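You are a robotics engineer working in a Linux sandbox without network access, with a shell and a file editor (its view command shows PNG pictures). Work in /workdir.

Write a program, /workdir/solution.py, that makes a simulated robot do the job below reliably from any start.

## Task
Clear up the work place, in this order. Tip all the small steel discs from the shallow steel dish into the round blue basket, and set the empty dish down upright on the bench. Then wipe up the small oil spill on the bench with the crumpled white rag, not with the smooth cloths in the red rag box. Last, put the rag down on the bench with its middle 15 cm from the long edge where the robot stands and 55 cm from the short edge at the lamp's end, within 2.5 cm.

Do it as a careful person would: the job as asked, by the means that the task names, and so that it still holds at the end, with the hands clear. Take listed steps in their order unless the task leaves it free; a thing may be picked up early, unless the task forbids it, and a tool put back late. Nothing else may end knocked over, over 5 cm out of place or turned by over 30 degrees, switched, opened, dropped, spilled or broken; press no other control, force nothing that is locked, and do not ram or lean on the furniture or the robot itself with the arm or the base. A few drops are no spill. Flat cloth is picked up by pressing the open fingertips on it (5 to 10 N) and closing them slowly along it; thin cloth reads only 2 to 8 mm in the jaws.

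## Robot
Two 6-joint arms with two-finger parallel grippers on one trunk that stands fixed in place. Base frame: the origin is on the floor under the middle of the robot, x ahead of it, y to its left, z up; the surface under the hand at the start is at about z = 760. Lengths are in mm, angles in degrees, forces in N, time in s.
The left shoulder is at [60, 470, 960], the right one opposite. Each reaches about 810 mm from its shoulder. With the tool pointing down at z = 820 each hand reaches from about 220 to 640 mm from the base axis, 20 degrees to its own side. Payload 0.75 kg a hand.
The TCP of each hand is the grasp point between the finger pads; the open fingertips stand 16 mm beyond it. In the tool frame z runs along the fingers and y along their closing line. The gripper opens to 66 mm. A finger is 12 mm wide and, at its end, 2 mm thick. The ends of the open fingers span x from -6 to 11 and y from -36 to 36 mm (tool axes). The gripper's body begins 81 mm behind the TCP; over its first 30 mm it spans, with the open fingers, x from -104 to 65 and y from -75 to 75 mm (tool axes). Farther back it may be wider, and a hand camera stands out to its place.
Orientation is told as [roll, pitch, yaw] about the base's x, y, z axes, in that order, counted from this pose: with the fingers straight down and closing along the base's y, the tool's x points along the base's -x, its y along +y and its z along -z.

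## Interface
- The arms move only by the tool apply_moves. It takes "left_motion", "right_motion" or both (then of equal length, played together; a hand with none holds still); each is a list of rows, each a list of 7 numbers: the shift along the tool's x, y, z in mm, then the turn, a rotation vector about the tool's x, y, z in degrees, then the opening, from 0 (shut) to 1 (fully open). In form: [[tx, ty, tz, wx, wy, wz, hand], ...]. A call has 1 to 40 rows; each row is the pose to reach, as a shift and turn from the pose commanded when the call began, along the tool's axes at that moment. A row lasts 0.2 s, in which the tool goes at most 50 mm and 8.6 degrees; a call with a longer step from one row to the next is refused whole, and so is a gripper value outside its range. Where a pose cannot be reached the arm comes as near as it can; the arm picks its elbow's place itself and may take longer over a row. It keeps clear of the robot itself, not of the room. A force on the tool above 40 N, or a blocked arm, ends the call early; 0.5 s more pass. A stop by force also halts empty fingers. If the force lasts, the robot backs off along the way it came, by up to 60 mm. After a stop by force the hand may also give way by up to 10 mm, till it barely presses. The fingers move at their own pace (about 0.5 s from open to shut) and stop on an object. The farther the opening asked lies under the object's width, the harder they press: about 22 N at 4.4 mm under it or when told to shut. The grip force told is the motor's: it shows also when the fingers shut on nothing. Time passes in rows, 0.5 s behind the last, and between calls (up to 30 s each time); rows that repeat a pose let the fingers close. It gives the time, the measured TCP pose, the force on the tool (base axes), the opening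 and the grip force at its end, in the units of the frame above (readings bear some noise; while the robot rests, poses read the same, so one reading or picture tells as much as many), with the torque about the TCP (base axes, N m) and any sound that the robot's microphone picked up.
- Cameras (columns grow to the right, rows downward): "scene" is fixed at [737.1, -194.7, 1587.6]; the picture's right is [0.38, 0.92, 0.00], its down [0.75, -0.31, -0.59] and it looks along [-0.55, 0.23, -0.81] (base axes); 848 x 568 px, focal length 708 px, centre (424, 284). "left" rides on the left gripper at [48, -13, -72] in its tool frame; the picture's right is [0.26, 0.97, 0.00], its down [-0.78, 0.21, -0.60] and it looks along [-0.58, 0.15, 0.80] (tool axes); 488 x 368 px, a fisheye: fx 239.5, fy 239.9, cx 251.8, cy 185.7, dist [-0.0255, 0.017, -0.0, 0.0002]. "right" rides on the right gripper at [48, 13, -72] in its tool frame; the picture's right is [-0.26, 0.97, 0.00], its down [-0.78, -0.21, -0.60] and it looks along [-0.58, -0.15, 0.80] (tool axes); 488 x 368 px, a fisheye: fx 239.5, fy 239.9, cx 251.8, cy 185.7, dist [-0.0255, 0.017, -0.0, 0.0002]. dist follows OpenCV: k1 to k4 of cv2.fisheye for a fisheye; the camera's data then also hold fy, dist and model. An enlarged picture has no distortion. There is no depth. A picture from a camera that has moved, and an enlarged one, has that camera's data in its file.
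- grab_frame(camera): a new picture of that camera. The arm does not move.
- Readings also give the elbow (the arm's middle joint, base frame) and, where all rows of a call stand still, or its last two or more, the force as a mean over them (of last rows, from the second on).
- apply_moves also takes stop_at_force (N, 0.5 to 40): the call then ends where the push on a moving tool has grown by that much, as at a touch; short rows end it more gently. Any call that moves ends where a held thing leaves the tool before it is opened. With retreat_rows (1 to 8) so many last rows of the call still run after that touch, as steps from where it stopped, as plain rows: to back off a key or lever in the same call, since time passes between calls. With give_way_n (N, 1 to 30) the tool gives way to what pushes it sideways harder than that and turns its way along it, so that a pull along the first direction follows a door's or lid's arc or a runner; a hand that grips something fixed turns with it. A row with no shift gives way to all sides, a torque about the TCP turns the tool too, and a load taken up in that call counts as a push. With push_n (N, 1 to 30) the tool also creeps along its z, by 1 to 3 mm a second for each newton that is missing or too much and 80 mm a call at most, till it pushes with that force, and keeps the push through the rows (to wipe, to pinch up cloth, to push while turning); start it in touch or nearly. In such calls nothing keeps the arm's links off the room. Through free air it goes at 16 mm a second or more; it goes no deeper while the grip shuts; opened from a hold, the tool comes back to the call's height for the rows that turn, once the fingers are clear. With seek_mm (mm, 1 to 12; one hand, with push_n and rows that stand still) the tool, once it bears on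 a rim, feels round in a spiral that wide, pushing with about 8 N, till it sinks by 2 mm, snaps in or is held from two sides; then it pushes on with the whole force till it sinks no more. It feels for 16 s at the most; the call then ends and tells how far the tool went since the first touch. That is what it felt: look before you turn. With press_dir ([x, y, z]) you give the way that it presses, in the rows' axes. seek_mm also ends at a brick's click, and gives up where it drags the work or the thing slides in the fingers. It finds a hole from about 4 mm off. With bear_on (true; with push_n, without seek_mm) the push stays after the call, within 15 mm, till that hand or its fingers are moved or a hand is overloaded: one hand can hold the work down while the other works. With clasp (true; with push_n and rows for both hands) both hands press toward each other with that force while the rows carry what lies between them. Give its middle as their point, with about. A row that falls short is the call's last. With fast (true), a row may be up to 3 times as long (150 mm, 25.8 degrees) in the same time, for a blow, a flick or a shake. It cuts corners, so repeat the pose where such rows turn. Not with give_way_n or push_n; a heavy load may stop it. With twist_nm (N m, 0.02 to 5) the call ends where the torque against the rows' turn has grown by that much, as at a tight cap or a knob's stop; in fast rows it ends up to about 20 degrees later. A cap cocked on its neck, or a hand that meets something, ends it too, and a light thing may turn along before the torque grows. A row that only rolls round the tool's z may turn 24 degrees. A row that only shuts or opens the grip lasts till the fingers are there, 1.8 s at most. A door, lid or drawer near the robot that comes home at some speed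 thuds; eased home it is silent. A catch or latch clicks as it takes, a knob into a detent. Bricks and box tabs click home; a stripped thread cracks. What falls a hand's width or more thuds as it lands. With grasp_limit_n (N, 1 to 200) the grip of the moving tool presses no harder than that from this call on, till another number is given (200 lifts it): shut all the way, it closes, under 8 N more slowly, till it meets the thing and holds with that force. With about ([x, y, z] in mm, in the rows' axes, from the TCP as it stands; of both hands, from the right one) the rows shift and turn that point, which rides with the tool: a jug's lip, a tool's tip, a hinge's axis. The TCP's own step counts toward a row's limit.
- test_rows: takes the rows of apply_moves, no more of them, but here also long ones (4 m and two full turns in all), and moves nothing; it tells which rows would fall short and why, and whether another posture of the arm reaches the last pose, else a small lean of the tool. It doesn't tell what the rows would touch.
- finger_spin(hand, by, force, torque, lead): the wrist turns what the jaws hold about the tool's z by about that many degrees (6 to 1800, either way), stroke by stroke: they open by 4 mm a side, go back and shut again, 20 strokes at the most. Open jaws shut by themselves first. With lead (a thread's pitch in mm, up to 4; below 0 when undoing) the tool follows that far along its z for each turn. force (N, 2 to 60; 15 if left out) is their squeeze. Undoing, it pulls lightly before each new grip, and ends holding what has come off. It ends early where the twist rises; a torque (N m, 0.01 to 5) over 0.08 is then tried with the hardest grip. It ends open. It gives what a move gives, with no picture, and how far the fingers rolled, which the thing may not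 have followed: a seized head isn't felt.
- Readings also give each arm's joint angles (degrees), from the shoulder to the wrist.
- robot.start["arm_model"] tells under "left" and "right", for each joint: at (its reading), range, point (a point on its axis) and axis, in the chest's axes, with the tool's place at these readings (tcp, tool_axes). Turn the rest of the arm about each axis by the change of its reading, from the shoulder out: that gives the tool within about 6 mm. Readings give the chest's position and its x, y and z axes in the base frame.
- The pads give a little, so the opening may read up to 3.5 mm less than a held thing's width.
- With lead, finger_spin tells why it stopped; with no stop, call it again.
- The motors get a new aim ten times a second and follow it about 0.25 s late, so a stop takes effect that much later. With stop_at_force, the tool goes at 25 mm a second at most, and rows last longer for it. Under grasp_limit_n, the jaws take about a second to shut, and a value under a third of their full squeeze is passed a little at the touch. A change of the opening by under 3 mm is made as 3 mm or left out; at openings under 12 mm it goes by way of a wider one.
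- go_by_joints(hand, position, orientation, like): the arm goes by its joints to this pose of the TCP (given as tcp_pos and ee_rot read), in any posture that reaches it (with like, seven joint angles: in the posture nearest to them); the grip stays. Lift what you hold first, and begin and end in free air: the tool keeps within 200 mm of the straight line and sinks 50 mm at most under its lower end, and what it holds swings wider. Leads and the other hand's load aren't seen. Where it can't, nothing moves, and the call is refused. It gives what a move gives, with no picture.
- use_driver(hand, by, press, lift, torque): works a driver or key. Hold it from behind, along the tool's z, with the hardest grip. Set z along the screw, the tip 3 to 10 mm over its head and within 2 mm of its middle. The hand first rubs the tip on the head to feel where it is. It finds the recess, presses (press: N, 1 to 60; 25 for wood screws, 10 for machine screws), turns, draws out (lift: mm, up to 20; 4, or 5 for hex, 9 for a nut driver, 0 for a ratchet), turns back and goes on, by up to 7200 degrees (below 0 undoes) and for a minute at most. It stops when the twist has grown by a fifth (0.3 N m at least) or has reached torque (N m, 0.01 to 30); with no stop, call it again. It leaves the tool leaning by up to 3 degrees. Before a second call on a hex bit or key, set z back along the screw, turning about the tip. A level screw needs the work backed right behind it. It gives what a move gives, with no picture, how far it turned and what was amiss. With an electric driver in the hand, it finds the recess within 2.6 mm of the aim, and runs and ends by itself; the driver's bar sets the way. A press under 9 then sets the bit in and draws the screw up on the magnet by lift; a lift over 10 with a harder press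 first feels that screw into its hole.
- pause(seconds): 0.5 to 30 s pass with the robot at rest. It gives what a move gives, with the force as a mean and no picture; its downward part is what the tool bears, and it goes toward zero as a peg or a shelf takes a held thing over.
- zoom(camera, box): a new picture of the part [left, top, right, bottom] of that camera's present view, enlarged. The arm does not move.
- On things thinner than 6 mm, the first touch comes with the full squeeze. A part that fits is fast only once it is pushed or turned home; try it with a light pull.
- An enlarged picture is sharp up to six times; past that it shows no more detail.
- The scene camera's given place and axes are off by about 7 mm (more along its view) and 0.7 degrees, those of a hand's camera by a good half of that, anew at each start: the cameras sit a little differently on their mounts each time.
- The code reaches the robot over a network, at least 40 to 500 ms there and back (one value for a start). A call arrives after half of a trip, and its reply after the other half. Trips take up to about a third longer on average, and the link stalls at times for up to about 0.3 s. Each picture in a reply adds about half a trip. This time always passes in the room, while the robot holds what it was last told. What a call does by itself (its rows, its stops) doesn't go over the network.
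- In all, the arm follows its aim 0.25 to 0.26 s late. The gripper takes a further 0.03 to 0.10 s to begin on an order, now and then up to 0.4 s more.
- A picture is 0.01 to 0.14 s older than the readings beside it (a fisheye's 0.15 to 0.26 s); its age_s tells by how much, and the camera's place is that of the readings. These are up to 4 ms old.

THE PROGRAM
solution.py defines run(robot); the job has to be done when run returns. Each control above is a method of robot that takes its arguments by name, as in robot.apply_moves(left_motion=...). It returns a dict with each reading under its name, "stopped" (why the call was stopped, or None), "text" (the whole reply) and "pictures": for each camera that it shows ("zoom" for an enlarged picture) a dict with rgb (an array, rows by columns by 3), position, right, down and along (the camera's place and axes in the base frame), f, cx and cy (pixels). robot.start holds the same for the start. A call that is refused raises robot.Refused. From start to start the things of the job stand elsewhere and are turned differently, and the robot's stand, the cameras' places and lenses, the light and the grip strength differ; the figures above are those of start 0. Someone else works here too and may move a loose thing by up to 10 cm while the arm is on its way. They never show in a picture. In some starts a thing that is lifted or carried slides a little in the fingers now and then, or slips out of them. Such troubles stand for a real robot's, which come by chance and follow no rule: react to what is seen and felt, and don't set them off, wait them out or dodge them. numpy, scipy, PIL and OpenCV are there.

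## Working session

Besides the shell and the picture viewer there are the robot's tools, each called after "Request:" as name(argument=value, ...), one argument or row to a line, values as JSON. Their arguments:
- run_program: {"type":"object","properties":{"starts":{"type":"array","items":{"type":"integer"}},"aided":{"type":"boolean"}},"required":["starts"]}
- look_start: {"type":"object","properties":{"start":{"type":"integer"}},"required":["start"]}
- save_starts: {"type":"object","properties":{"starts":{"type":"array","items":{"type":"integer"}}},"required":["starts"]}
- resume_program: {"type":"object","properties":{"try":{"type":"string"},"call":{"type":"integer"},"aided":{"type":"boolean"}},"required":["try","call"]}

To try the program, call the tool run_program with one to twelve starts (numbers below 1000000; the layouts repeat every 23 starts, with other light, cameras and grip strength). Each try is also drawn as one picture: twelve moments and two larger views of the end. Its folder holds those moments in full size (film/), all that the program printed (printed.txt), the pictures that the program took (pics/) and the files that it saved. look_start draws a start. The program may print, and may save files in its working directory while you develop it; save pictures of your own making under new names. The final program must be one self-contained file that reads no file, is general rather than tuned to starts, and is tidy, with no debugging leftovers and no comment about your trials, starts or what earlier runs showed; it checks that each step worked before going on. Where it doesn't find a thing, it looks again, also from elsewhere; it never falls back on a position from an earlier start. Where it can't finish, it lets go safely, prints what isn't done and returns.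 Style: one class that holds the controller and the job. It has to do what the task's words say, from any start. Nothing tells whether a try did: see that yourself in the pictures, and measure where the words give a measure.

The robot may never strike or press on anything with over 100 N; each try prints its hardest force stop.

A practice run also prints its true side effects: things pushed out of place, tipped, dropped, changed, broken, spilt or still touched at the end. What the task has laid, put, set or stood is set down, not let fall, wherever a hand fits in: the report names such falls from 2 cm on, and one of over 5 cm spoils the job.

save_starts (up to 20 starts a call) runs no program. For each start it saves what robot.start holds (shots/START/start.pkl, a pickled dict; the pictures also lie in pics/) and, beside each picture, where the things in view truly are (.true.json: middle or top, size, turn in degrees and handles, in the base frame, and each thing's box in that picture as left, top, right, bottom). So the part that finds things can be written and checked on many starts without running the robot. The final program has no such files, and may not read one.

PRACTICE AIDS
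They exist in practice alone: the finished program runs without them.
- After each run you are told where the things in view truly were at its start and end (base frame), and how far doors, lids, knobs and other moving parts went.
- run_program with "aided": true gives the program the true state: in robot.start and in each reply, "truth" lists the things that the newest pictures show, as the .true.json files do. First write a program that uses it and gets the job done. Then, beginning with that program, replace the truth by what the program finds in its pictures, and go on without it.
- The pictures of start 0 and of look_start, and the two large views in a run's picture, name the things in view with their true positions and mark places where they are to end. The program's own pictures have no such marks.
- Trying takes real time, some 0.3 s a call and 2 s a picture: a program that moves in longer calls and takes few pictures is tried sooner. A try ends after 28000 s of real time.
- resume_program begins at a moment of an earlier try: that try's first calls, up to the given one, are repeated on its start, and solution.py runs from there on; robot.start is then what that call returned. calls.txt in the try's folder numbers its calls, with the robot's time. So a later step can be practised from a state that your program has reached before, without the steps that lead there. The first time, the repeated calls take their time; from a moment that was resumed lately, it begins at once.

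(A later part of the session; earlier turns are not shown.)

Request:
run_program(
  starts=[4612,4613,4614,4615,4616,4617,4618,4619,4620,4621,4622,4623],
)

```text
start 4612: the program ran to its end; ended at 295 s after 138 calls; force stops 0; side effects: none; picture: runs/039_start4612/film.png
truly, at the start (base frame, mm): steel sample dish middle [388.0, 129.0, 772.0], turned 178.0 degrees; blue basket middle [545.0, 40.0, 793.0], turned -90.0 degrees; sample disc middle [376.0, 129.0, 765.0], turned -85.0 degrees; sample disc middle [394.0, 118.0, 765.0], turned -85.0 degrees; sample disc middle [394.0, 139.0, 765.0], turned -120.0 degrees; sample disc middle [355.0, 130.0, 765.0], turned -147.0 degrees; sample disc middle [367.0, 104.0, 765.0], turned -175.0 degrees; sample disc middle [394.0, 97.0, 765.0], turned -136.0 degrees; sample disc middle [417.0, 114.0, 765.0], turned -133.0 degrees; sample disc middle [418.0, 142.0, 765.0], turned -176.0 degrees; sample disc middle [396.0, 160.0, 765.0], turned -176.0 degrees; sample disc middle [368.0, 155.0, 765.0], turned -62.0 degrees; green bench top top [735.0, -650.0, 760.0], turned -90.0 degrees; white rag middle [413.0, -197.0, 768.0], its own corners [[327.0, -219.0, 760.0], [448.0, -282.0, 760.0], [487.0, -169.0, 764.0], [382.0, -105.0, 760.0]], 76% lying open
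truly, at the end (base frame, mm): steel sample dish middle [518.0, 433.0, 772.0], turned 167.0 degrees; blue basket middle [545.0, 40.0, 793.0], turned -90.0 degrees; sample disc middle [539.0, 53.0, 765.0], turned -98.0 degrees; sample disc middle [578.0, 56.0, 768.0], turned -174.0 degrees; sample disc middle [577.0, 32.0, 765.0], turned -171.0 degrees; sample disc middle [575.0, 51.0, 768.0], turned -68.0 degrees; sample disc middle [543.0, 60.0, 769.0], turned -45.0 degrees; sample disc middle [553.0, 82.0, 770.0], turned -115.0 degrees; sample disc middle [536.0, 73.0, 767.0], turned -116.0 degrees; sample disc middle [560.0, 63.0, 768.0], turned -60.0 degrees; green bench top top [735.0, -650.0, 760.0], turned -90.0 degrees; white rag middle [447.0, 270.0, 771.0], its own corners [[468.0, 239.0, 760.0], [477.0, 237.0, 765.0], [440.0, 287.0, 766.0], [402.0, 279.0, 763.0]], 22% lying open; steel disc middle [395.0, -401.0, 763.0], turned -57.0 degrees; steel disc middle [403.0, -384.0, 761.0], turned -59.0 degrees; steel disc middle [416.0, -377.0, 764.0], turned -13.0 degrees; steel disc middle [393.0, -415.0, 761.0], turned -53.0 degrees
truly, parts that move: dimmer dial turns from 0 (shut) to 270 (open) degrees: 0 at the start, 0 to 0 on the way, 0 at the end

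start 4613: the program ran to its end; ended at 268 s after 122 calls; force stops 0; side effects: none; picture: runs/039_start4613/film.png
truly, at the start (base frame, mm): steel sample dish middle [260.0, 78.0, 772.0], turned 102.0 degrees; blue basket middle [445.0, 40.0, 793.0], turned -90.0 degrees; sample disc middle [257.0, 90.0, 765.0], turned -161.0 degrees; sample disc middle [251.0, 70.0, 765.0], turned -161.0 degrees; sample disc middle [272.0, 74.0, 765.0], turned 164.0 degrees; sample disc middle [253.0, 110.0, 765.0], turned 137.0 degrees; sample disc middle [231.0, 92.0, 765.0], turned 109.0 degrees; sample disc middle [230.0, 64.0, 765.0], turned 148.0 degrees; sample disc middle [252.0, 46.0, 765.0], turned 151.0 degrees; sample disc middle [280.0, 52.0, 765.0], turned 108.0 degrees; sample disc middle [293.0, 78.0, 765.0], turned 108.0 degrees; sample disc middle [281.0, 103.0, 765.0], turned -138.0 degrees; white rag middle [313.0, -197.0, 768.0], its own corners [[227.0, -219.0, 760.0], [348.0, -282.0, 760.0], [387.0, -169.0, 764.0], [282.0, -105.0, 760.0]], 76% lying open; dimmer dial middle [557.0, 136.0, 797.0], turned to 0.0 degrees (shut 0.0, open 270.0); passed disc middle [450.0, -310.0, 770.0], turned -61.0 degrees; passed disc middle [429.0, -329.0, 769.0], turned 62.0 degrees
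truly, at the end (base frame, mm): steel sample dish middle [424.0, 431.0, 772.0], turned 99.0 degrees; blue basket middle [445.0, 40.0, 793.0], turned -90.0 degrees; sample disc middle [472.0, 68.0, 767.0], turned -117.0 degrees; sample disc middle [459.0, 54.0, 765.0], turned -68.0 degrees; sample disc middle [431.0, 74.0, 774.0], turned -45.0 degrees; sample disc middle [483.0, 45.0, 767.0], turned -117.0 degrees; sample disc middle [478.0, 48.0, 768.0], turned -140.0 degrees; sample disc middle [464.0, 25.0, 765.0], turned -113.0 degrees; sample disc middle [441.0, 36.0, 766.0], turned -41.0 degrees; sample disc middle [440.0, 52.0, 766.0], turned 88.0 degrees; sample disc middle [458.0, 52.0, 767.0], turned 40.0 degrees; sample disc middle [429.0, 59.0, 766.0], turned 32.0 degrees; white rag middle [345.0, 270.0, 769.0], its own corners [[350.0, 236.0, 762.0], [370.0, 231.0, 760.0], [369.0, 283.0, 763.0], [342.0, 291.0, 760.0]], 29% lying open; steel disc middle [316.0, -377.0, 764.0], turned -13.0 degrees; steel disc middle [336.0, -377.0, 764.0], turned 27.0 degrees; steel disc middle [320.0, -369.0, 761.0], turned -67.0 degrees
truly, parts that move: dimmer dial turns from 0 (shut) to 270 (open) degrees: 0 at the start, 0 to 0 on the way, 0 at the end

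start 4614: the program ran to its end; ended at 271 s after 122 calls; force stops 0; side effects: none; picture: runs/039_start4614/film.png
truly, at the start (base frame, mm): steel sample dish middle [338.0, 279.0, 772.0], turned -119.0 degrees; blue basket middle [445.0, 90.0, 793.0], turned -90.0 degrees; sample disc middle [332.0, 268.0, 765.0], turned -22.0 degrees; sample disc middle [350.0, 279.0, 765.0], turned -22.0 degrees; sample disc middle [332.0, 289.0, 765.0], turned -57.0 degrees; sample disc middle [322.0, 250.0, 765.0], turned -85.0 degrees; sample disc middle [350.0, 249.0, 765.0], turned -112.0 degrees; sample disc middle [369.0, 270.0, 765.0], turned -73.0 degrees; sample disc middle [365.0, 298.0, 765.0], turned -70.0 degrees; sample disc middle [340.0, 312.0, 765.0], turned -113.0 degrees; sample disc middle [314.0, 301.0, 765.0], turned -113.0 degrees; sample disc middle [306.0, 274.0, 765.0], turned 1.0 degrees; green bench top top [635.0, -600.0, 760.0], turned -90.0 degrees; white rag middle [313.0, -147.0, 768.0], its own corners [[227.0, -169.0, 760.0], [349.0, -232.0, 760.0], [387.0, -118.0, 764.0], [282.0, -55.0, 760.0]], 76% lying open; dimmer dial middle [557.0, 186.0, 797.0], turned to 0.0 degrees (shut 0.0, open 270.0); lamp dimmer middle [582.0, 294.0, 794.0], turned -4.0 degrees
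truly, at the end (base frame, mm): steel sample dish middle [415.0, 485.0, 772.0], turned -127.0 degrees; blue basket middle [445.0, 90.0, 793.0], turned -90.0 degrees; sample disc middle [476.0, 104.0, 765.0], turned 141.0 degrees; sample disc middle [458.0, 116.0, 767.0], turned -154.0 degrees; sample disc middle [462.0, 127.0, 768.0], turned -93.0 degrees; sample disc middle [457.0, 103.0, 766.0], turned -14.0 degrees; sample disc middle [434.0, 98.0, 766.0], turned -136.0 degrees; sample disc middle [435.0, 106.0, 765.0], turned -165.0 degrees; sample disc middle [447.0, 122.0, 768.0], turned -37.0 degrees; sample disc middle [443.0, 121.0, 768.0], turned -30.0 degrees; sample disc middle [471.0, 118.0, 769.0], turned 74.0 degrees; sample disc middle [476.0, 89.0, 766.0], turned 150.0 degrees; green bench top top [635.0, -600.0, 760.0], turned -90.0 degrees; white rag middle [352.0, 322.0, 769.0], its own corners [[377.0, 277.0, 765.0], [395.0, 346.0, 760.0], [344.0, 317.0, 764.0], [320.0, 320.0, 760.0]], 31% lying open; steel disc middle [316.0, -327.0, 764.0], turned -13.0 degrees; steel disc middle [313.0, -340.0, 763.0], turned -11.0 degrees
truly, parts that move: dimmer dial turns from 0 (shut) to 270 (open) degrees: 0 at the start, 0 to 0 on the way, 0 at the end

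start 4615: the program ran to its end; ended at 275 s after 123 calls; force stops 0; side effects: none; picture: runs/039_start4615/film.png
truly, at the start (base frame, mm): steel sample dish middle [421.0, 211.0, 772.0], turned -91.0 degrees; blue basket middle [495.0, 40.0, 793.0], turned -90.0 degrees; sample disc middle [421.0, 199.0, 765.0], turned 6.0 degrees; sample disc middle [432.0, 217.0, 765.0], turned 6.0 degrees; sample disc middle [411.0, 217.0, 765.0], turned -29.0 degrees; sample disc middle [420.0, 178.0, 765.0], turned -57.0 degrees; sample disc middle [446.0, 190.0, 765.0], turned -85.0 degrees; sample disc middle [453.0, 218.0, 765.0], turned -45.0 degrees; sample disc middle [436.0, 240.0, 765.0], turned -42.0 degrees; sample disc middle [407.0, 240.0, 765.0], turned -86.0 degrees; sample disc middle [389.0, 219.0, 765.0], turned -85.0 degrees; sample disc middle [395.0, 191.0, 765.0], turned 29.0 degrees; green bench top top [685.0, -650.0, 760.0], turned -90.0 degrees; white rag middle [363.0, -197.0, 768.0], its own corners [[277.0, -219.0, 760.0], [398.0, -282.0, 760.0], [437.0, -169.0, 764.0], [332.0, -105.0, 760.0]], 76% lying open; dimmer dial middle [607.0, 136.0, 797.0], turned to 0.0 degrees (shut 0.0, open 270.0); steel disc middle [370.0, -369.0, 761.0], turned -67.0 degrees
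truly, at the end (base frame, mm): steel sample dish middle [468.0, 434.0, 772.0], turned -100.0 degrees; blue basket middle [495.0, 40.0, 793.0], turned -90.0 degrees; sample disc middle [524.0, 58.0, 765.0], turned 120.0 degrees; sample disc middle [511.0, 72.0, 767.0], turned -8.0 degrees; sample disc middle [502.0, 54.0, 766.0], turned -110.0 degrees; sample disc middle [519.0, 36.0, 767.0], turned 157.0 degrees; sample disc middle [490.0, 45.0, 765.0], turned -40.0 degrees; sample disc middle [487.0, 72.0, 767.0], turned -80.0 degrees; sample disc middle [495.0, 65.0, 767.0], turned 19.0 degrees; sample disc middle [524.0, 57.0, 768.0], turned 157.0 degrees; sample disc middle [511.0, 53.0, 767.0], turned 33.0 degrees; sample disc middle [520.0, 21.0, 766.0], turned -141.0 degrees; white rag middle [396.0, 273.0, 768.0], its own corners [[426.0, 258.0, 763.0], [420.0, 232.0, 766.0], [402.0, 299.0, 761.0], [364.0, 289.0, 764.0]], 29% lying open; steel disc middle [366.0, -377.0, 764.0], turned -13.0 degrees; steel disc middle [353.0, -384.0, 761.0], turned -59.0 degrees; steel disc middle [345.0, -401.0, 763.0], turned -57.0 degrees
truly, parts that move: dimmer dial turns from 0 (shut) to 270 (open) degrees: 0 at the start, 0 to 0 on the way, 0 at the end

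start 4616: the program ran to its end; ended at 236 s after 122 calls; force stops 0; side effects: none; picture: runs/039_start4616/film.png
truly, at the start (base frame, mm): steel sample dish middle [271.0, 137.0, 772.0], turned 175.0 degrees; blue basket middle [445.0, 40.0, 793.0], turned -90.0 degrees; sample disc middle [259.0, 138.0, 765.0], turned -88.0 degrees; sample disc middle [276.0, 126.0, 765.0], turned -88.0 degrees; sample disc middle [278.0, 147.0, 765.0], turned -123.0 degrees; sample disc middle [238.0, 140.0, 765.0], turned -150.0 degrees; sample disc middle [249.0, 113.0, 765.0], turned -178.0 degrees; sample disc middle [276.0, 105.0, 765.0], turned -139.0 degrees; sample disc middle [299.0, 120.0, 765.0], turned -136.0 degrees; sample disc middle [301.0, 149.0, 765.0], turned -179.0 degrees; sample disc middle [281.0, 168.0, 765.0], turned -179.0 degrees; sample disc middle [253.0, 164.0, 765.0], turned -65.0 degrees; green bench top top [635.0, -650.0, 760.0], turned -90.0 degrees; white rag middle [313.0, -197.0, 768.0], its own corners [[227.0, -219.0, 760.0], [348.0, -282.0, 760.0], [387.0, -169.0, 764.0], [282.0, -105.0, 760.0]], 76% lying open; dimmer dial middle [557.0, 136.0, 797.0], turned to 0.0 degrees (shut 0.0, open 270.0); lamp dimmer middle [582.0, 244.0, 794.0], turned -5.0 degrees
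truly, at the end (base frame, mm): steel sample dish middle [417.0, 422.0, 772.0], turned 175.0 degrees; blue basket middle [445.0, 40.0, 793.0], turned -90.0 degrees; sample disc middle [475.0, 23.0, 765.0], turned 88.0 degrees; sample disc middle [468.0, 67.0, 765.0], turned -119.0 degrees; sample disc middle [440.0, 65.0, 765.0], turned 18.0 degrees; sample disc middle [427.0, 49.0, 765.0], turned -40.0 degrees; sample disc middle [461.0, 42.0, 765.0], turned -1.0 degrees; sample disc middle [446.0, 54.0, 766.0], turned 39.0 degrees; sample disc middle [422.0, 61.0, 766.0], turned 135.0 degrees; sample disc middle [449.0, 75.0, 766.0], turned 50.0 degrees; sample disc middle [442.0, 74.0, 768.0], turned -10.0 degrees; sample disc middle [480.0, 39.0, 766.0], turned -131.0 degrees; green bench top top [635.0, -650.0, 760.0], turned -90.0 degrees; white rag middle [343.0, 279.0, 768.0], its own corners [[325.0, 257.0, 760.0], [375.0, 231.0, 764.0], [346.0, 282.0, 768.0], [327.0, 286.0, 760.0]], 27% lying open; steel disc middle [316.0, -377.0, 764.0], turned -13.0 degrees; steel disc middle [320.0, -369.0, 761.0], turned -67.0 degrees
truly, parts that move: dimmer dial turns from 0 (shut) to 270 (open) degrees: 0 at the start, 0 to 0 on the way, 0 at the end

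start 4617: the program ran to its end; ended at 283 s after 122 calls; force stops 0; side effects: none; picture: runs/039_start4617/film.png
truly, at the start (base frame, mm): steel sample dish middle [273.0, 157.0, 772.0], turned -131.0 degrees; blue basket middle [445.0, 40.0, 793.0], turned -90.0 degrees; sample disc middle [265.0, 148.0, 765.0], turned -34.0 degrees; sample disc middle [285.0, 155.0, 765.0], turned -34.0 degrees; sample disc middle [269.0, 168.0, 765.0], turned -69.0 degrees; sample disc middle [252.0, 132.0, 765.0], turned -97.0 degrees; sample disc middle [279.0, 125.0, 765.0], turned -124.0 degrees; sample disc middle [302.0, 142.0, 765.0], turned -85.0 degrees; sample disc middle [303.0, 170.0, 765.0], turned -82.0 degrees; sample disc middle [282.0, 188.0, 765.0], turned -125.0 degrees; sample disc middle [254.0, 183.0, 765.0], turned -125.0 degrees; sample disc middle [241.0, 158.0, 765.0], turned -11.0 degrees; white rag middle [313.0, -197.0, 768.0], its own corners [[227.0, -219.0, 760.0], [348.0, -282.0, 760.0], [387.0, -169.0, 764.0], [282.0, -105.0, 760.0]], 76% lying open; passed disc middle [450.0, -310.0, 770.0], turned -61.0 degrees; passed disc middle [429.0, -329.0, 769.0], turned 62.0 degrees; small red box middle [594.0, -72.0, 798.0], turned -98.0 degrees
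truly, at the end (base frame, mm): steel sample dish middle [420.0, 428.0, 772.0], turned -131.0 degrees; blue basket middle [445.0, 40.0, 793.0], turned -90.0 degrees; sample disc middle [466.0, 62.0, 765.0], turned 165.0 degrees; sample disc middle [444.0, 76.0, 766.0], turned -142.0 degrees; sample disc middle [445.0, 66.0, 766.0], turned 20.0 degrees; sample disc middle [462.0, 41.0, 766.0], turned -6.0 degrees; sample disc middle [440.0, 48.0, 766.0], turned 13.0 degrees; sample disc middle [423.0, 52.0, 766.0], turned 64.0 degrees; sample disc middle [420.0, 64.0, 766.0], turned 26.0 degrees; sample disc middle [440.0, 69.0, 768.0], turned 168.0 degrees; sample disc middle [466.0, 66.0, 766.0], turned 15.0 degrees; sample disc middle [478.0, 45.0, 765.0], turned -118.0 degrees; white rag middle [349.0, 268.0, 768.0], its own corners [[350.0, 259.0, 763.0], [379.0, 239.0, 760.0], [363.0, 274.0, 761.0], [327.0, 296.0, 760.0]], 31% lying open; steel disc middle [316.0, -377.0, 764.0], turned -13.0 degrees; steel disc middle [320.0, -369.0, 761.0], turned -67.0 degrees; steel disc middle [336.0, -377.0, 764.0], turned 27.0 degrees
truly, parts that move: dimmer dial turns from 0 (shut) to 270 (open) degrees: 0 at the start, 0 to 0 on the way, 0 at the end

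start 4618: the program ran to its end; ended at 258 s after 124 calls; force stops 0; side effects: none; picture: runs/039_start4618/film.png
truly, at the start (base frame, mm): steel sample dish middle [429.0, 225.0, 772.0], turned -105.0 degrees; blue basket middle [545.0, 40.0, 793.0], turned -90.0 degrees; sample disc middle [426.0, 213.0, 765.0], turned -9.0 degrees; sample disc middle [441.0, 228.0, 765.0], turned -8.0 degrees; sample disc middle [420.0, 234.0, 765.0], turned -43.0 degrees; sample disc middle [421.0, 193.0, 765.0], turned -71.0 degrees; sample disc middle [448.0, 199.0, 765.0], turned -99.0 degrees; sample disc middle [462.0, 224.0, 765.0], turned -59.0 degrees; sample disc middle [450.0, 250.0, 765.0], turned -56.0 degrees; sample disc middle [423.0, 257.0, 765.0], turned -100.0 degrees; sample disc middle [400.0, 240.0, 765.0], turned -99.0 degrees; sample disc middle [399.0, 212.0, 765.0], turned 15.0 degrees; white rag middle [413.0, -197.0, 768.0], its own corners [[327.0, -219.0, 760.0], [448.0, -282.0, 760.0], [487.0, -169.0, 764.0], [382.0, -105.0, 760.0]], 76% lying open; dimmer dial middle [657.0, 136.0, 797.0], turned to 0.0 degrees (shut 0.0, open 270.0); lamp dimmer middle [682.0, 244.0, 794.0], turned -5.0 degrees
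truly, at the end (base frame, mm): steel sample dish middle [519.0, 436.0, 772.0], turned -105.0 degrees; blue basket middle [545.0, 40.0, 793.0], turned -90.0 degrees; sample disc middle [564.0, 54.0, 765.0], turned 110.0 degrees; sample disc middle [554.0, 72.0, 765.0], turned 98.0 degrees; sample disc middle [549.0, 59.0, 767.0], turned -13.0 degrees; sample disc middle [579.0, 41.0, 765.0], turned 23.0 degrees; sample disc middle [523.0, 42.0, 766.0], turned -99.0 degrees; sample disc middle [524.0, 55.0, 765.0], turned 63.0 degrees; sample disc middle [534.0, 61.0, 766.0], turned 113.0 degrees; sample disc middle [569.0, 60.0, 768.0], turned 178.0 degrees; sample disc middle [569.0, 59.0, 766.0], turned 58.0 degrees; sample disc middle [563.0, 29.0, 765.0], turned -13.0 degrees; green bench top top [735.0, -650.0, 760.0], turned -90.0 degrees; white rag middle [445.0, 277.0, 769.0], its own corners [[440.0, 223.0, 760.0], [463.0, 245.0, 777.0], [445.0, 307.0, 761.0], [418.0, 292.0, 762.0]], 28% lying open; steel disc middle [395.0, -401.0, 763.0], turned -57.0 degrees; steel disc middle [403.0, -384.0, 761.0], turned -59.0 degrees
truly, parts that move: dimmer dial turns from 0 (shut) to 270 (open) degrees: 0 at the start, 0 to 0 on the way, 0 at the end

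start 4619: the program ran to its end; ended at 259 s after 122 calls; force stops 0; side effects: none; picture: runs/039_start4619/film.png
truly, at the start (base frame, mm): steel sample dish middle [297.0, 133.0, 772.0], turned -2.0 degrees; blue basket middle [495.0, 90.0, 793.0], turned -90.0 degrees; sample disc middle [309.0, 133.0, 765.0], turned 95.0 degrees; sample disc middle [291.0, 144.0, 765.0], turned 95.0 degrees; sample disc middle [291.0, 123.0, 765.0], turned 60.0 degrees; sample disc middle [330.0, 132.0, 765.0], turned 32.0 degrees; sample disc middle [318.0, 158.0, 765.0], turned 5.0 degrees; sample disc middle [291.0, 165.0, 765.0], turned 44.0 degrees; sample disc middle [268.0, 148.0, 765.0], turned 47.0 degrees; sample disc middle [267.0, 120.0, 765.0], turned 4.0 degrees; sample disc middle [289.0, 101.0, 765.0], turned 4.0 degrees; sample disc middle [316.0, 107.0, 765.0], turned 118.0 degrees; green bench top top [685.0, -600.0, 760.0], turned -90.0 degrees; white rag middle [363.0, -147.0, 768.0], its own corners [[277.0, -169.0, 760.0], [399.0, -232.0, 760.0], [437.0, -118.0, 764.0], [332.0, -55.0, 760.0]], 76% lying open; steel disc middle [370.0, -319.0, 761.0], turned -67.0 degrees; steel disc middle [396.0, -314.0, 761.0], turned -9.0 degrees
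truly, at the end (base frame, mm): steel sample dish middle [468.0, 481.0, 772.0], turned -5.0 degrees; blue basket middle [495.0, 90.0, 793.0], turned -90.0 degrees; sample disc middle [515.0, 91.0, 766.0], turned 2.0 degrees; sample disc middle [502.0, 97.0, 765.0], turned 147.0 degrees; sample disc middle [478.0, 119.0, 767.0], turned 66.0 degrees; sample disc middle [496.0, 132.0, 769.0], turned -83.0 degrees; sample disc middle [492.0, 113.0, 766.0], turned 54.0 degrees; sample disc middle [529.0, 96.0, 766.0], turned -55.0 degrees; sample disc middle [509.0, 75.0, 766.0], turned 169.0 degrees; sample disc middle [515.0, 110.0, 766.0], turned 136.0 degrees; sample disc middle [504.0, 126.0, 770.0], turned -116.0 degrees; green bench top top [685.0, -600.0, 760.0], turned -90.0 degrees; white rag middle [387.0, 327.0, 768.0], its own corners [[362.0, 286.0, 760.0], [442.0, 304.0, 760.0], [380.0, 324.0, 767.0], [364.0, 331.0, 760.0]], 34% lying open; steel disc middle [345.0, -351.0, 763.0], turned -57.0 degrees; steel disc middle [353.0, -334.0, 761.0], turned -59.0 degrees; steel disc middle [366.0, -327.0, 764.0], turned -13.0 degrees
truly, parts that move: dimmer dial turns from 0 (shut) to 270 (open) degrees: 0 at the start, 0 to 0 on the way, 0 at the end

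start 4620: the program ran to its end; ended at 243 s after 122 calls; force stops 0; side effects: none; picture: runs/039_start4620/film.png
truly, at the start (base frame, mm): steel sample dish middle [249.0, 193.0, 772.0], turned 162.0 degrees; blue basket middle [445.0, 90.0, 793.0], turned -90.0 degrees; sample disc middle [237.0, 197.0, 765.0], turned -101.0 degrees; sample disc middle [252.0, 181.0, 765.0], turned -101.0 degrees; sample disc middle [258.0, 201.0, 765.0], turned -136.0 degrees; sample disc middle [218.0, 203.0, 765.0], turned -164.0 degrees; sample disc middle [222.0, 175.0, 765.0], turned 168.0 degrees; sample disc middle [246.0, 161.0, 765.0], turned -152.0 degrees; sample disc middle [273.0, 170.0, 765.0], turned -149.0 degrees; sample disc middle [281.0, 197.0, 765.0], turned 167.0 degrees; sample disc middle [266.0, 221.0, 765.0], turned 168.0 degrees; sample disc middle [238.0, 223.0, 765.0], turned -78.0 degrees; green bench top top [635.0, -600.0, 760.0], turned -90.0 degrees; white rag middle [313.0, -147.0, 768.0], its own corners [[227.0, -169.0, 760.0], [349.0, -232.0, 760.0], [387.0, -118.0, 764.0], [282.0, -55.0, 760.0]], 76% lying open; dimmer dial middle [557.0, 186.0, 797.0], turned to 0.0 degrees (shut 0.0, open 270.0); lamp dimmer middle [582.0, 294.0, 794.0], turned -4.0 degrees
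truly, at the end (base frame, mm): steel sample dish middle [422.0, 480.0, 772.0], turned 146.0 degrees; blue basket middle [445.0, 90.0, 793.0], turned -90.0 degrees; sample disc middle [462.0, 98.0, 765.0], turned 157.0 degrees; sample disc middle [448.0, 117.0, 765.0], turned -97.0 degrees; sample disc middle [446.0, 124.0, 767.0], turned -19.0 degrees; sample disc middle [458.0, 118.0, 767.0], turned -112.0 degrees; sample disc middle [465.0, 88.0, 766.0], turned -19.0 degrees; sample disc middle [440.0, 103.0, 767.0], turned -9.0 degrees; sample disc middle [427.0, 118.0, 766.0], turned 97.0 degrees; sample disc middle [421.0, 115.0, 765.0], turned -138.0 degrees; sample disc middle [434.0, 87.0, 766.0], turned 148.0 degrees; sample disc middle [447.0, 100.0, 766.0], turned -163.0 degrees; white rag middle [345.0, 310.0, 773.0], its own corners [[363.0, 272.0, 760.0], [361.0, 289.0, 762.0], [349.0, 312.0, 760.0], [306.0, 337.0, 767.0]], 18% lying open; steel disc middle [316.0, -327.0, 764.0], turned -13.0 degrees; steel disc middle [313.0, -340.0, 763.0], turned -11.0 degrees; steel disc middle [336.0, -327.0, 764.0], turned 27.0 degrees
truly, parts that move: dimmer dial turns from 0 (shut) to 270 (open) degrees: 0 at the start, 0 to 0 on the way, 0 at the end

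start 4621: the program ran to its end; ended at 271 s after 123 calls; force stops 0; side effects: none; picture: runs/039_start4621/film.png
truly, at the start (base frame, mm): steel sample dish middle [340.0, 271.0, 772.0], turned 62.0 degrees; blue basket middle [445.0, 90.0, 793.0], turned -90.0 degrees; sample disc middle [346.0, 282.0, 765.0], turned 159.0 degrees; sample disc middle [328.0, 270.0, 765.0], turned 159.0 degrees; sample disc middle [347.0, 261.0, 765.0], turned 124.0 degrees; sample disc middle [355.0, 300.0, 765.0], turned 97.0 degrees; sample disc middle [327.0, 301.0, 765.0], turned 69.0 degrees; sample disc middle [309.0, 279.0, 765.0], turned 108.0 degrees; sample disc middle [314.0, 252.0, 765.0], turned 111.0 degrees; sample disc middle [339.0, 238.0, 765.0], turned 68.0 degrees; sample disc middle [365.0, 250.0, 765.0], turned 68.0 degrees; sample disc middle [372.0, 277.0, 765.0], turned -178.0 degrees; green bench top top [635.0, -600.0, 760.0], turned -90.0 degrees; white rag middle [313.0, -147.0, 768.0], its own corners [[227.0, -169.0, 760.0], [348.0, -232.0, 760.0], [387.0, -119.0, 764.0], [282.0, -55.0, 760.0]], 76% lying open; dimmer dial middle [557.0, 186.0, 797.0], turned to 0.0 degrees (shut 0.0, open 270.0); lamp dimmer middle [582.0, 294.0, 794.0], turned -5.0 degrees
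truly, at the end (base frame, mm): steel sample dish middle [416.0, 480.0, 772.0], turned 53.0 degrees; blue basket middle [445.0, 90.0, 793.0], turned -90.0 degrees; sample disc middle [463.0, 118.0, 766.0], turned -28.0 degrees; sample disc middle [480.0, 87.0, 766.0], turned 164.0 degrees; sample disc middle [467.0, 115.0, 765.0], turned -104.0 degrees; sample disc middle [437.0, 109.0, 765.0], turned -177.0 degrees; sample disc middle [423.0, 114.0, 766.0], turned -1.0 degrees; sample disc middle [447.0, 56.0, 765.0], turned -82.0 degrees; sample disc middle [464.0, 85.0, 766.0], turned -45.0 degrees; sample disc middle [472.0, 105.0, 767.0], turned 120.0 degrees; sample disc middle [450.0, 103.0, 766.0], turned -154.0 degrees; sample disc middle [443.0, 122.0, 766.0], turned -121.0 degrees; green bench top top [635.0, -600.0, 760.0], turned -90.0 degrees; white rag middle [339.0, 310.0, 770.0], its own corners [[391.0, 278.0, 760.0], [366.0, 303.0, 773.0], [312.0, 317.0, 760.0], [304.0, 310.0, 760.0]], 27% lying open; steel disc middle [316.0, -327.0, 764.0], turned -13.0 degrees; steel disc middle [313.0, -340.0, 763.0], turned -11.0 degrees
truly, parts that move: dimmer dial turns from 0 (shut) to 270 (open) degrees: 0 at the start, 0 to 0 on the way, 0 at the end

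start 4622: the program ran to its end; ended at 239 s after 122 calls; force stops 0; side effects: none; picture: runs/039_start4622/film.png
truly, at the start (base frame, mm): steel sample dish middle [336.0, 215.0, 772.0], turned 100.0 degrees; blue basket middle [445.0, 40.0, 793.0], turned -90.0 degrees; sample disc middle [334.0, 227.0, 765.0], turned -163.0 degrees; sample disc middle [327.0, 207.0, 765.0], turned -163.0 degrees; sample disc middle [347.0, 211.0, 765.0], turned 162.0 degrees; sample disc middle [330.0, 247.0, 765.0], turned 135.0 degrees; sample disc middle [307.0, 230.0, 765.0], turned 107.0 degrees; sample disc middle [306.0, 202.0, 765.0], turned 146.0 degrees; sample disc middle [327.0, 184.0, 765.0], turned 149.0 degrees; sample disc middle [355.0, 189.0, 765.0], turned 106.0 degrees; sample disc middle [369.0, 214.0, 765.0], turned 106.0 degrees; sample disc middle [357.0, 239.0, 765.0], turned -140.0 degrees; green bench top top [635.0, -650.0, 760.0], turned -90.0 degrees; white rag middle [313.0, -197.0, 768.0], its own corners [[227.0, -219.0, 760.0], [348.0, -282.0, 760.0], [387.0, -169.0, 764.0], [282.0, -105.0, 760.0]], 76% lying open; dimmer dial middle [557.0, 136.0, 797.0], turned to 0.0 degrees (shut 0.0, open 270.0); small red box middle [594.0, -72.0, 798.0], turned -98.0 degrees
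truly, at the end (base frame, mm): steel sample dish middle [411.0, 438.0, 772.0], turned 90.0 degrees; blue basket middle [445.0, 40.0, 793.0], turned -90.0 degrees; sample disc middle [450.0, 73.0, 765.0], turned 125.0 degrees; sample disc middle [481.0, 48.0, 767.0], turned -25.0 degrees; sample disc middle [469.0, 66.0, 765.0], turned -84.0 degrees; sample disc middle [449.0, 8.0, 765.0], turned -175.0 degrees; sample disc middle [483.0, 38.0, 768.0], turned -77.0 degrees; sample disc middle [474.0, 20.0, 766.0], turned -120.0 degrees; sample disc middle [463.0, 38.0, 765.0], turned 67.0 degrees; sample disc middle [465.0, 57.0, 767.0], turned -91.0 degrees; sample disc middle [445.0, 54.0, 765.0], turned -143.0 degrees; sample disc middle [460.0, 71.0, 768.0], turned 157.0 degrees; white rag middle [347.0, 275.0, 770.0], its own corners [[311.0, 240.0, 760.0], [381.0, 226.0, 760.0], [376.0, 309.0, 760.0], [329.0, 287.0, 760.0]], 27% lying open; steel disc middle [316.0, -377.0, 764.0], turned -13.0 degrees; steel disc middle [320.0, -369.0, 761.0], turned -67.0 degrees; steel disc middle [336.0, -377.0, 764.0], turned 27.0 degrees
truly, parts that move: dimmer dial turns from 0 (shut) to 270 (open) degrees: 0 at the start, 0 to 0 on the way, 0 at the end

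start 4623: the program ran to its end; ended at 248 s after 122 calls; force stops 0; side effects: none; picture: runs/039_start4623/film.png
truly, at the start (base frame, mm): steel sample dish middle [278.0, 94.0, 772.0], turned 168.0 degrees; blue basket middle [445.0, 40.0, 793.0], turned -90.0 degrees; sample disc middle [266.0, 96.0, 765.0], turned -95.0 degrees; sample disc middle [282.0, 82.0, 765.0], turned -95.0 degrees; sample disc middle [286.0, 103.0, 765.0], turned -130.0 degrees; sample disc middle [246.0, 101.0, 765.0], turned -157.0 degrees; sample disc middle [253.0, 73.0, 765.0], turned 175.0 degrees; sample disc middle [279.0, 61.0, 765.0], turned -146.0 degrees; sample disc middle [304.0, 74.0, 765.0], turned -143.0 degrees; sample disc middle [310.0, 102.0, 765.0], turned 174.0 degrees; sample disc middle [292.0, 124.0, 765.0], turned 174.0 degrees; sample disc middle [263.0, 123.0, 765.0], turned -72.0 degrees; white rag middle [313.0, -197.0, 768.0], its own corners [[227.0, -219.0, 760.0], [348.0, -282.0, 760.0], [387.0, -169.0, 764.0], [282.0, -105.0, 760.0]], 76% lying open; dimmer dial middle [557.0, 136.0, 797.0], turned to 0.0 degrees (shut 0.0, open 270.0); lamp dimmer middle [582.0, 244.0, 794.0], turned -5.0 degrees; small red box middle [594.0, -72.0, 798.0], turned -98.0 degrees
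truly, at the end (base frame, mm): steel sample dish middle [418.0, 429.0, 772.0], turned 159.0 degrees; blue basket middle [445.0, 40.0, 793.0], turned -90.0 degrees; sample disc middle [477.0, 31.0, 765.0], turned -135.0 degrees; sample disc middle [454.0, 65.0, 765.0], turned -97.0 degrees; sample disc middle [474.0, 66.0, 767.0], turned 91.0 degrees; sample disc middle [482.0, 48.0, 767.0], turned -113.0 degrees; sample disc middle [465.0, 43.0, 767.0], turned 73.0 degrees; sample disc middle [456.0, 32.0, 766.0], turned 28.0 degrees; sample disc middle [428.0, 51.0, 765.0], turned -62.0 degrees; sample disc middle [441.0, 60.0, 766.0], turned 132.0 degrees; sample disc middle [461.0, 64.0, 767.0], turned 119.0 degrees; sample disc middle [447.0, 24.0, 765.0], turned 128.0 degrees; white rag middle [338.0, 269.0, 770.0], its own corners [[382.0, 231.0, 760.0], [368.0, 253.0, 760.0], [315.0, 297.0, 765.0], [306.0, 260.0, 760.0]], 22% lying open; steel disc middle [316.0, -377.0, 764.0], turned -13.0 degrees; steel disc middle [336.0, -377.0, 764.0], turned 27.0 degrees; steel disc middle [320.0, -369.0, 761.0], turned -67.0 degrees
truly, parts that move: dimmer dial turns from 0 (shut) to 270 (open) degrees: 0 at the start, 0 to 0 on the way, 0 at the end
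```

```bash
cd /workdir; cmp solution.py dev/core_039.py && echo same; ls runs | tail -30; cat dev/ev2.py; wc -l solution.py
```

```text
same
033_start4610
033_start4611
034_start1
034_start15
034_start4
034_start9
035_start1
035_start15
035_start4
035_start9
036_start1
036_start9
037_start1
037_start15
037_start4
037_start9
038_start1
038_start4
039_start4612
039_start4613
039_start4614
039_start4615
039_start4616
039_start4617
039_start4618
039_start4619
039_start4620
039_start4621
039_start4622
039_start4623
"""Unaided runs: sheet of the last zoom of each run, enhanced, from the pics folder."""
import glob,sys,os,cv2,numpy as np
ims=[]
for d in sorted(glob.glob(f'/workdir/runs/{sys.argv[1]}_start*'),key=lambda p:int(p.split('start')[-1])):
    z=sorted(glob.glob(d+'/pics/*zoom*.png')); im=cv2.imread(z[-1]) if z else np.zeros((9,9,3),np.uint8)
    calls=open(d+'/calls.txt').read()
    print(os.path.basename(d),'zooms',len(z),'calls',calls.count('\n'))
    im=cv2.resize(im,(380,250),interpolation=cv2.INTER_AREA); cv2.putText(im,os.path.basename(d),(4,240),0,.55,(0,255,255),1); ims.append(im)
while len(ims)%4: ims.append(ims[0]*0)
cv2.imwrite('/workdir/dev/t.png',np.vstack([np.hstack(ims[i:i+4]) for i in range(0,len(ims),4)]))
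1218 solution.py
```

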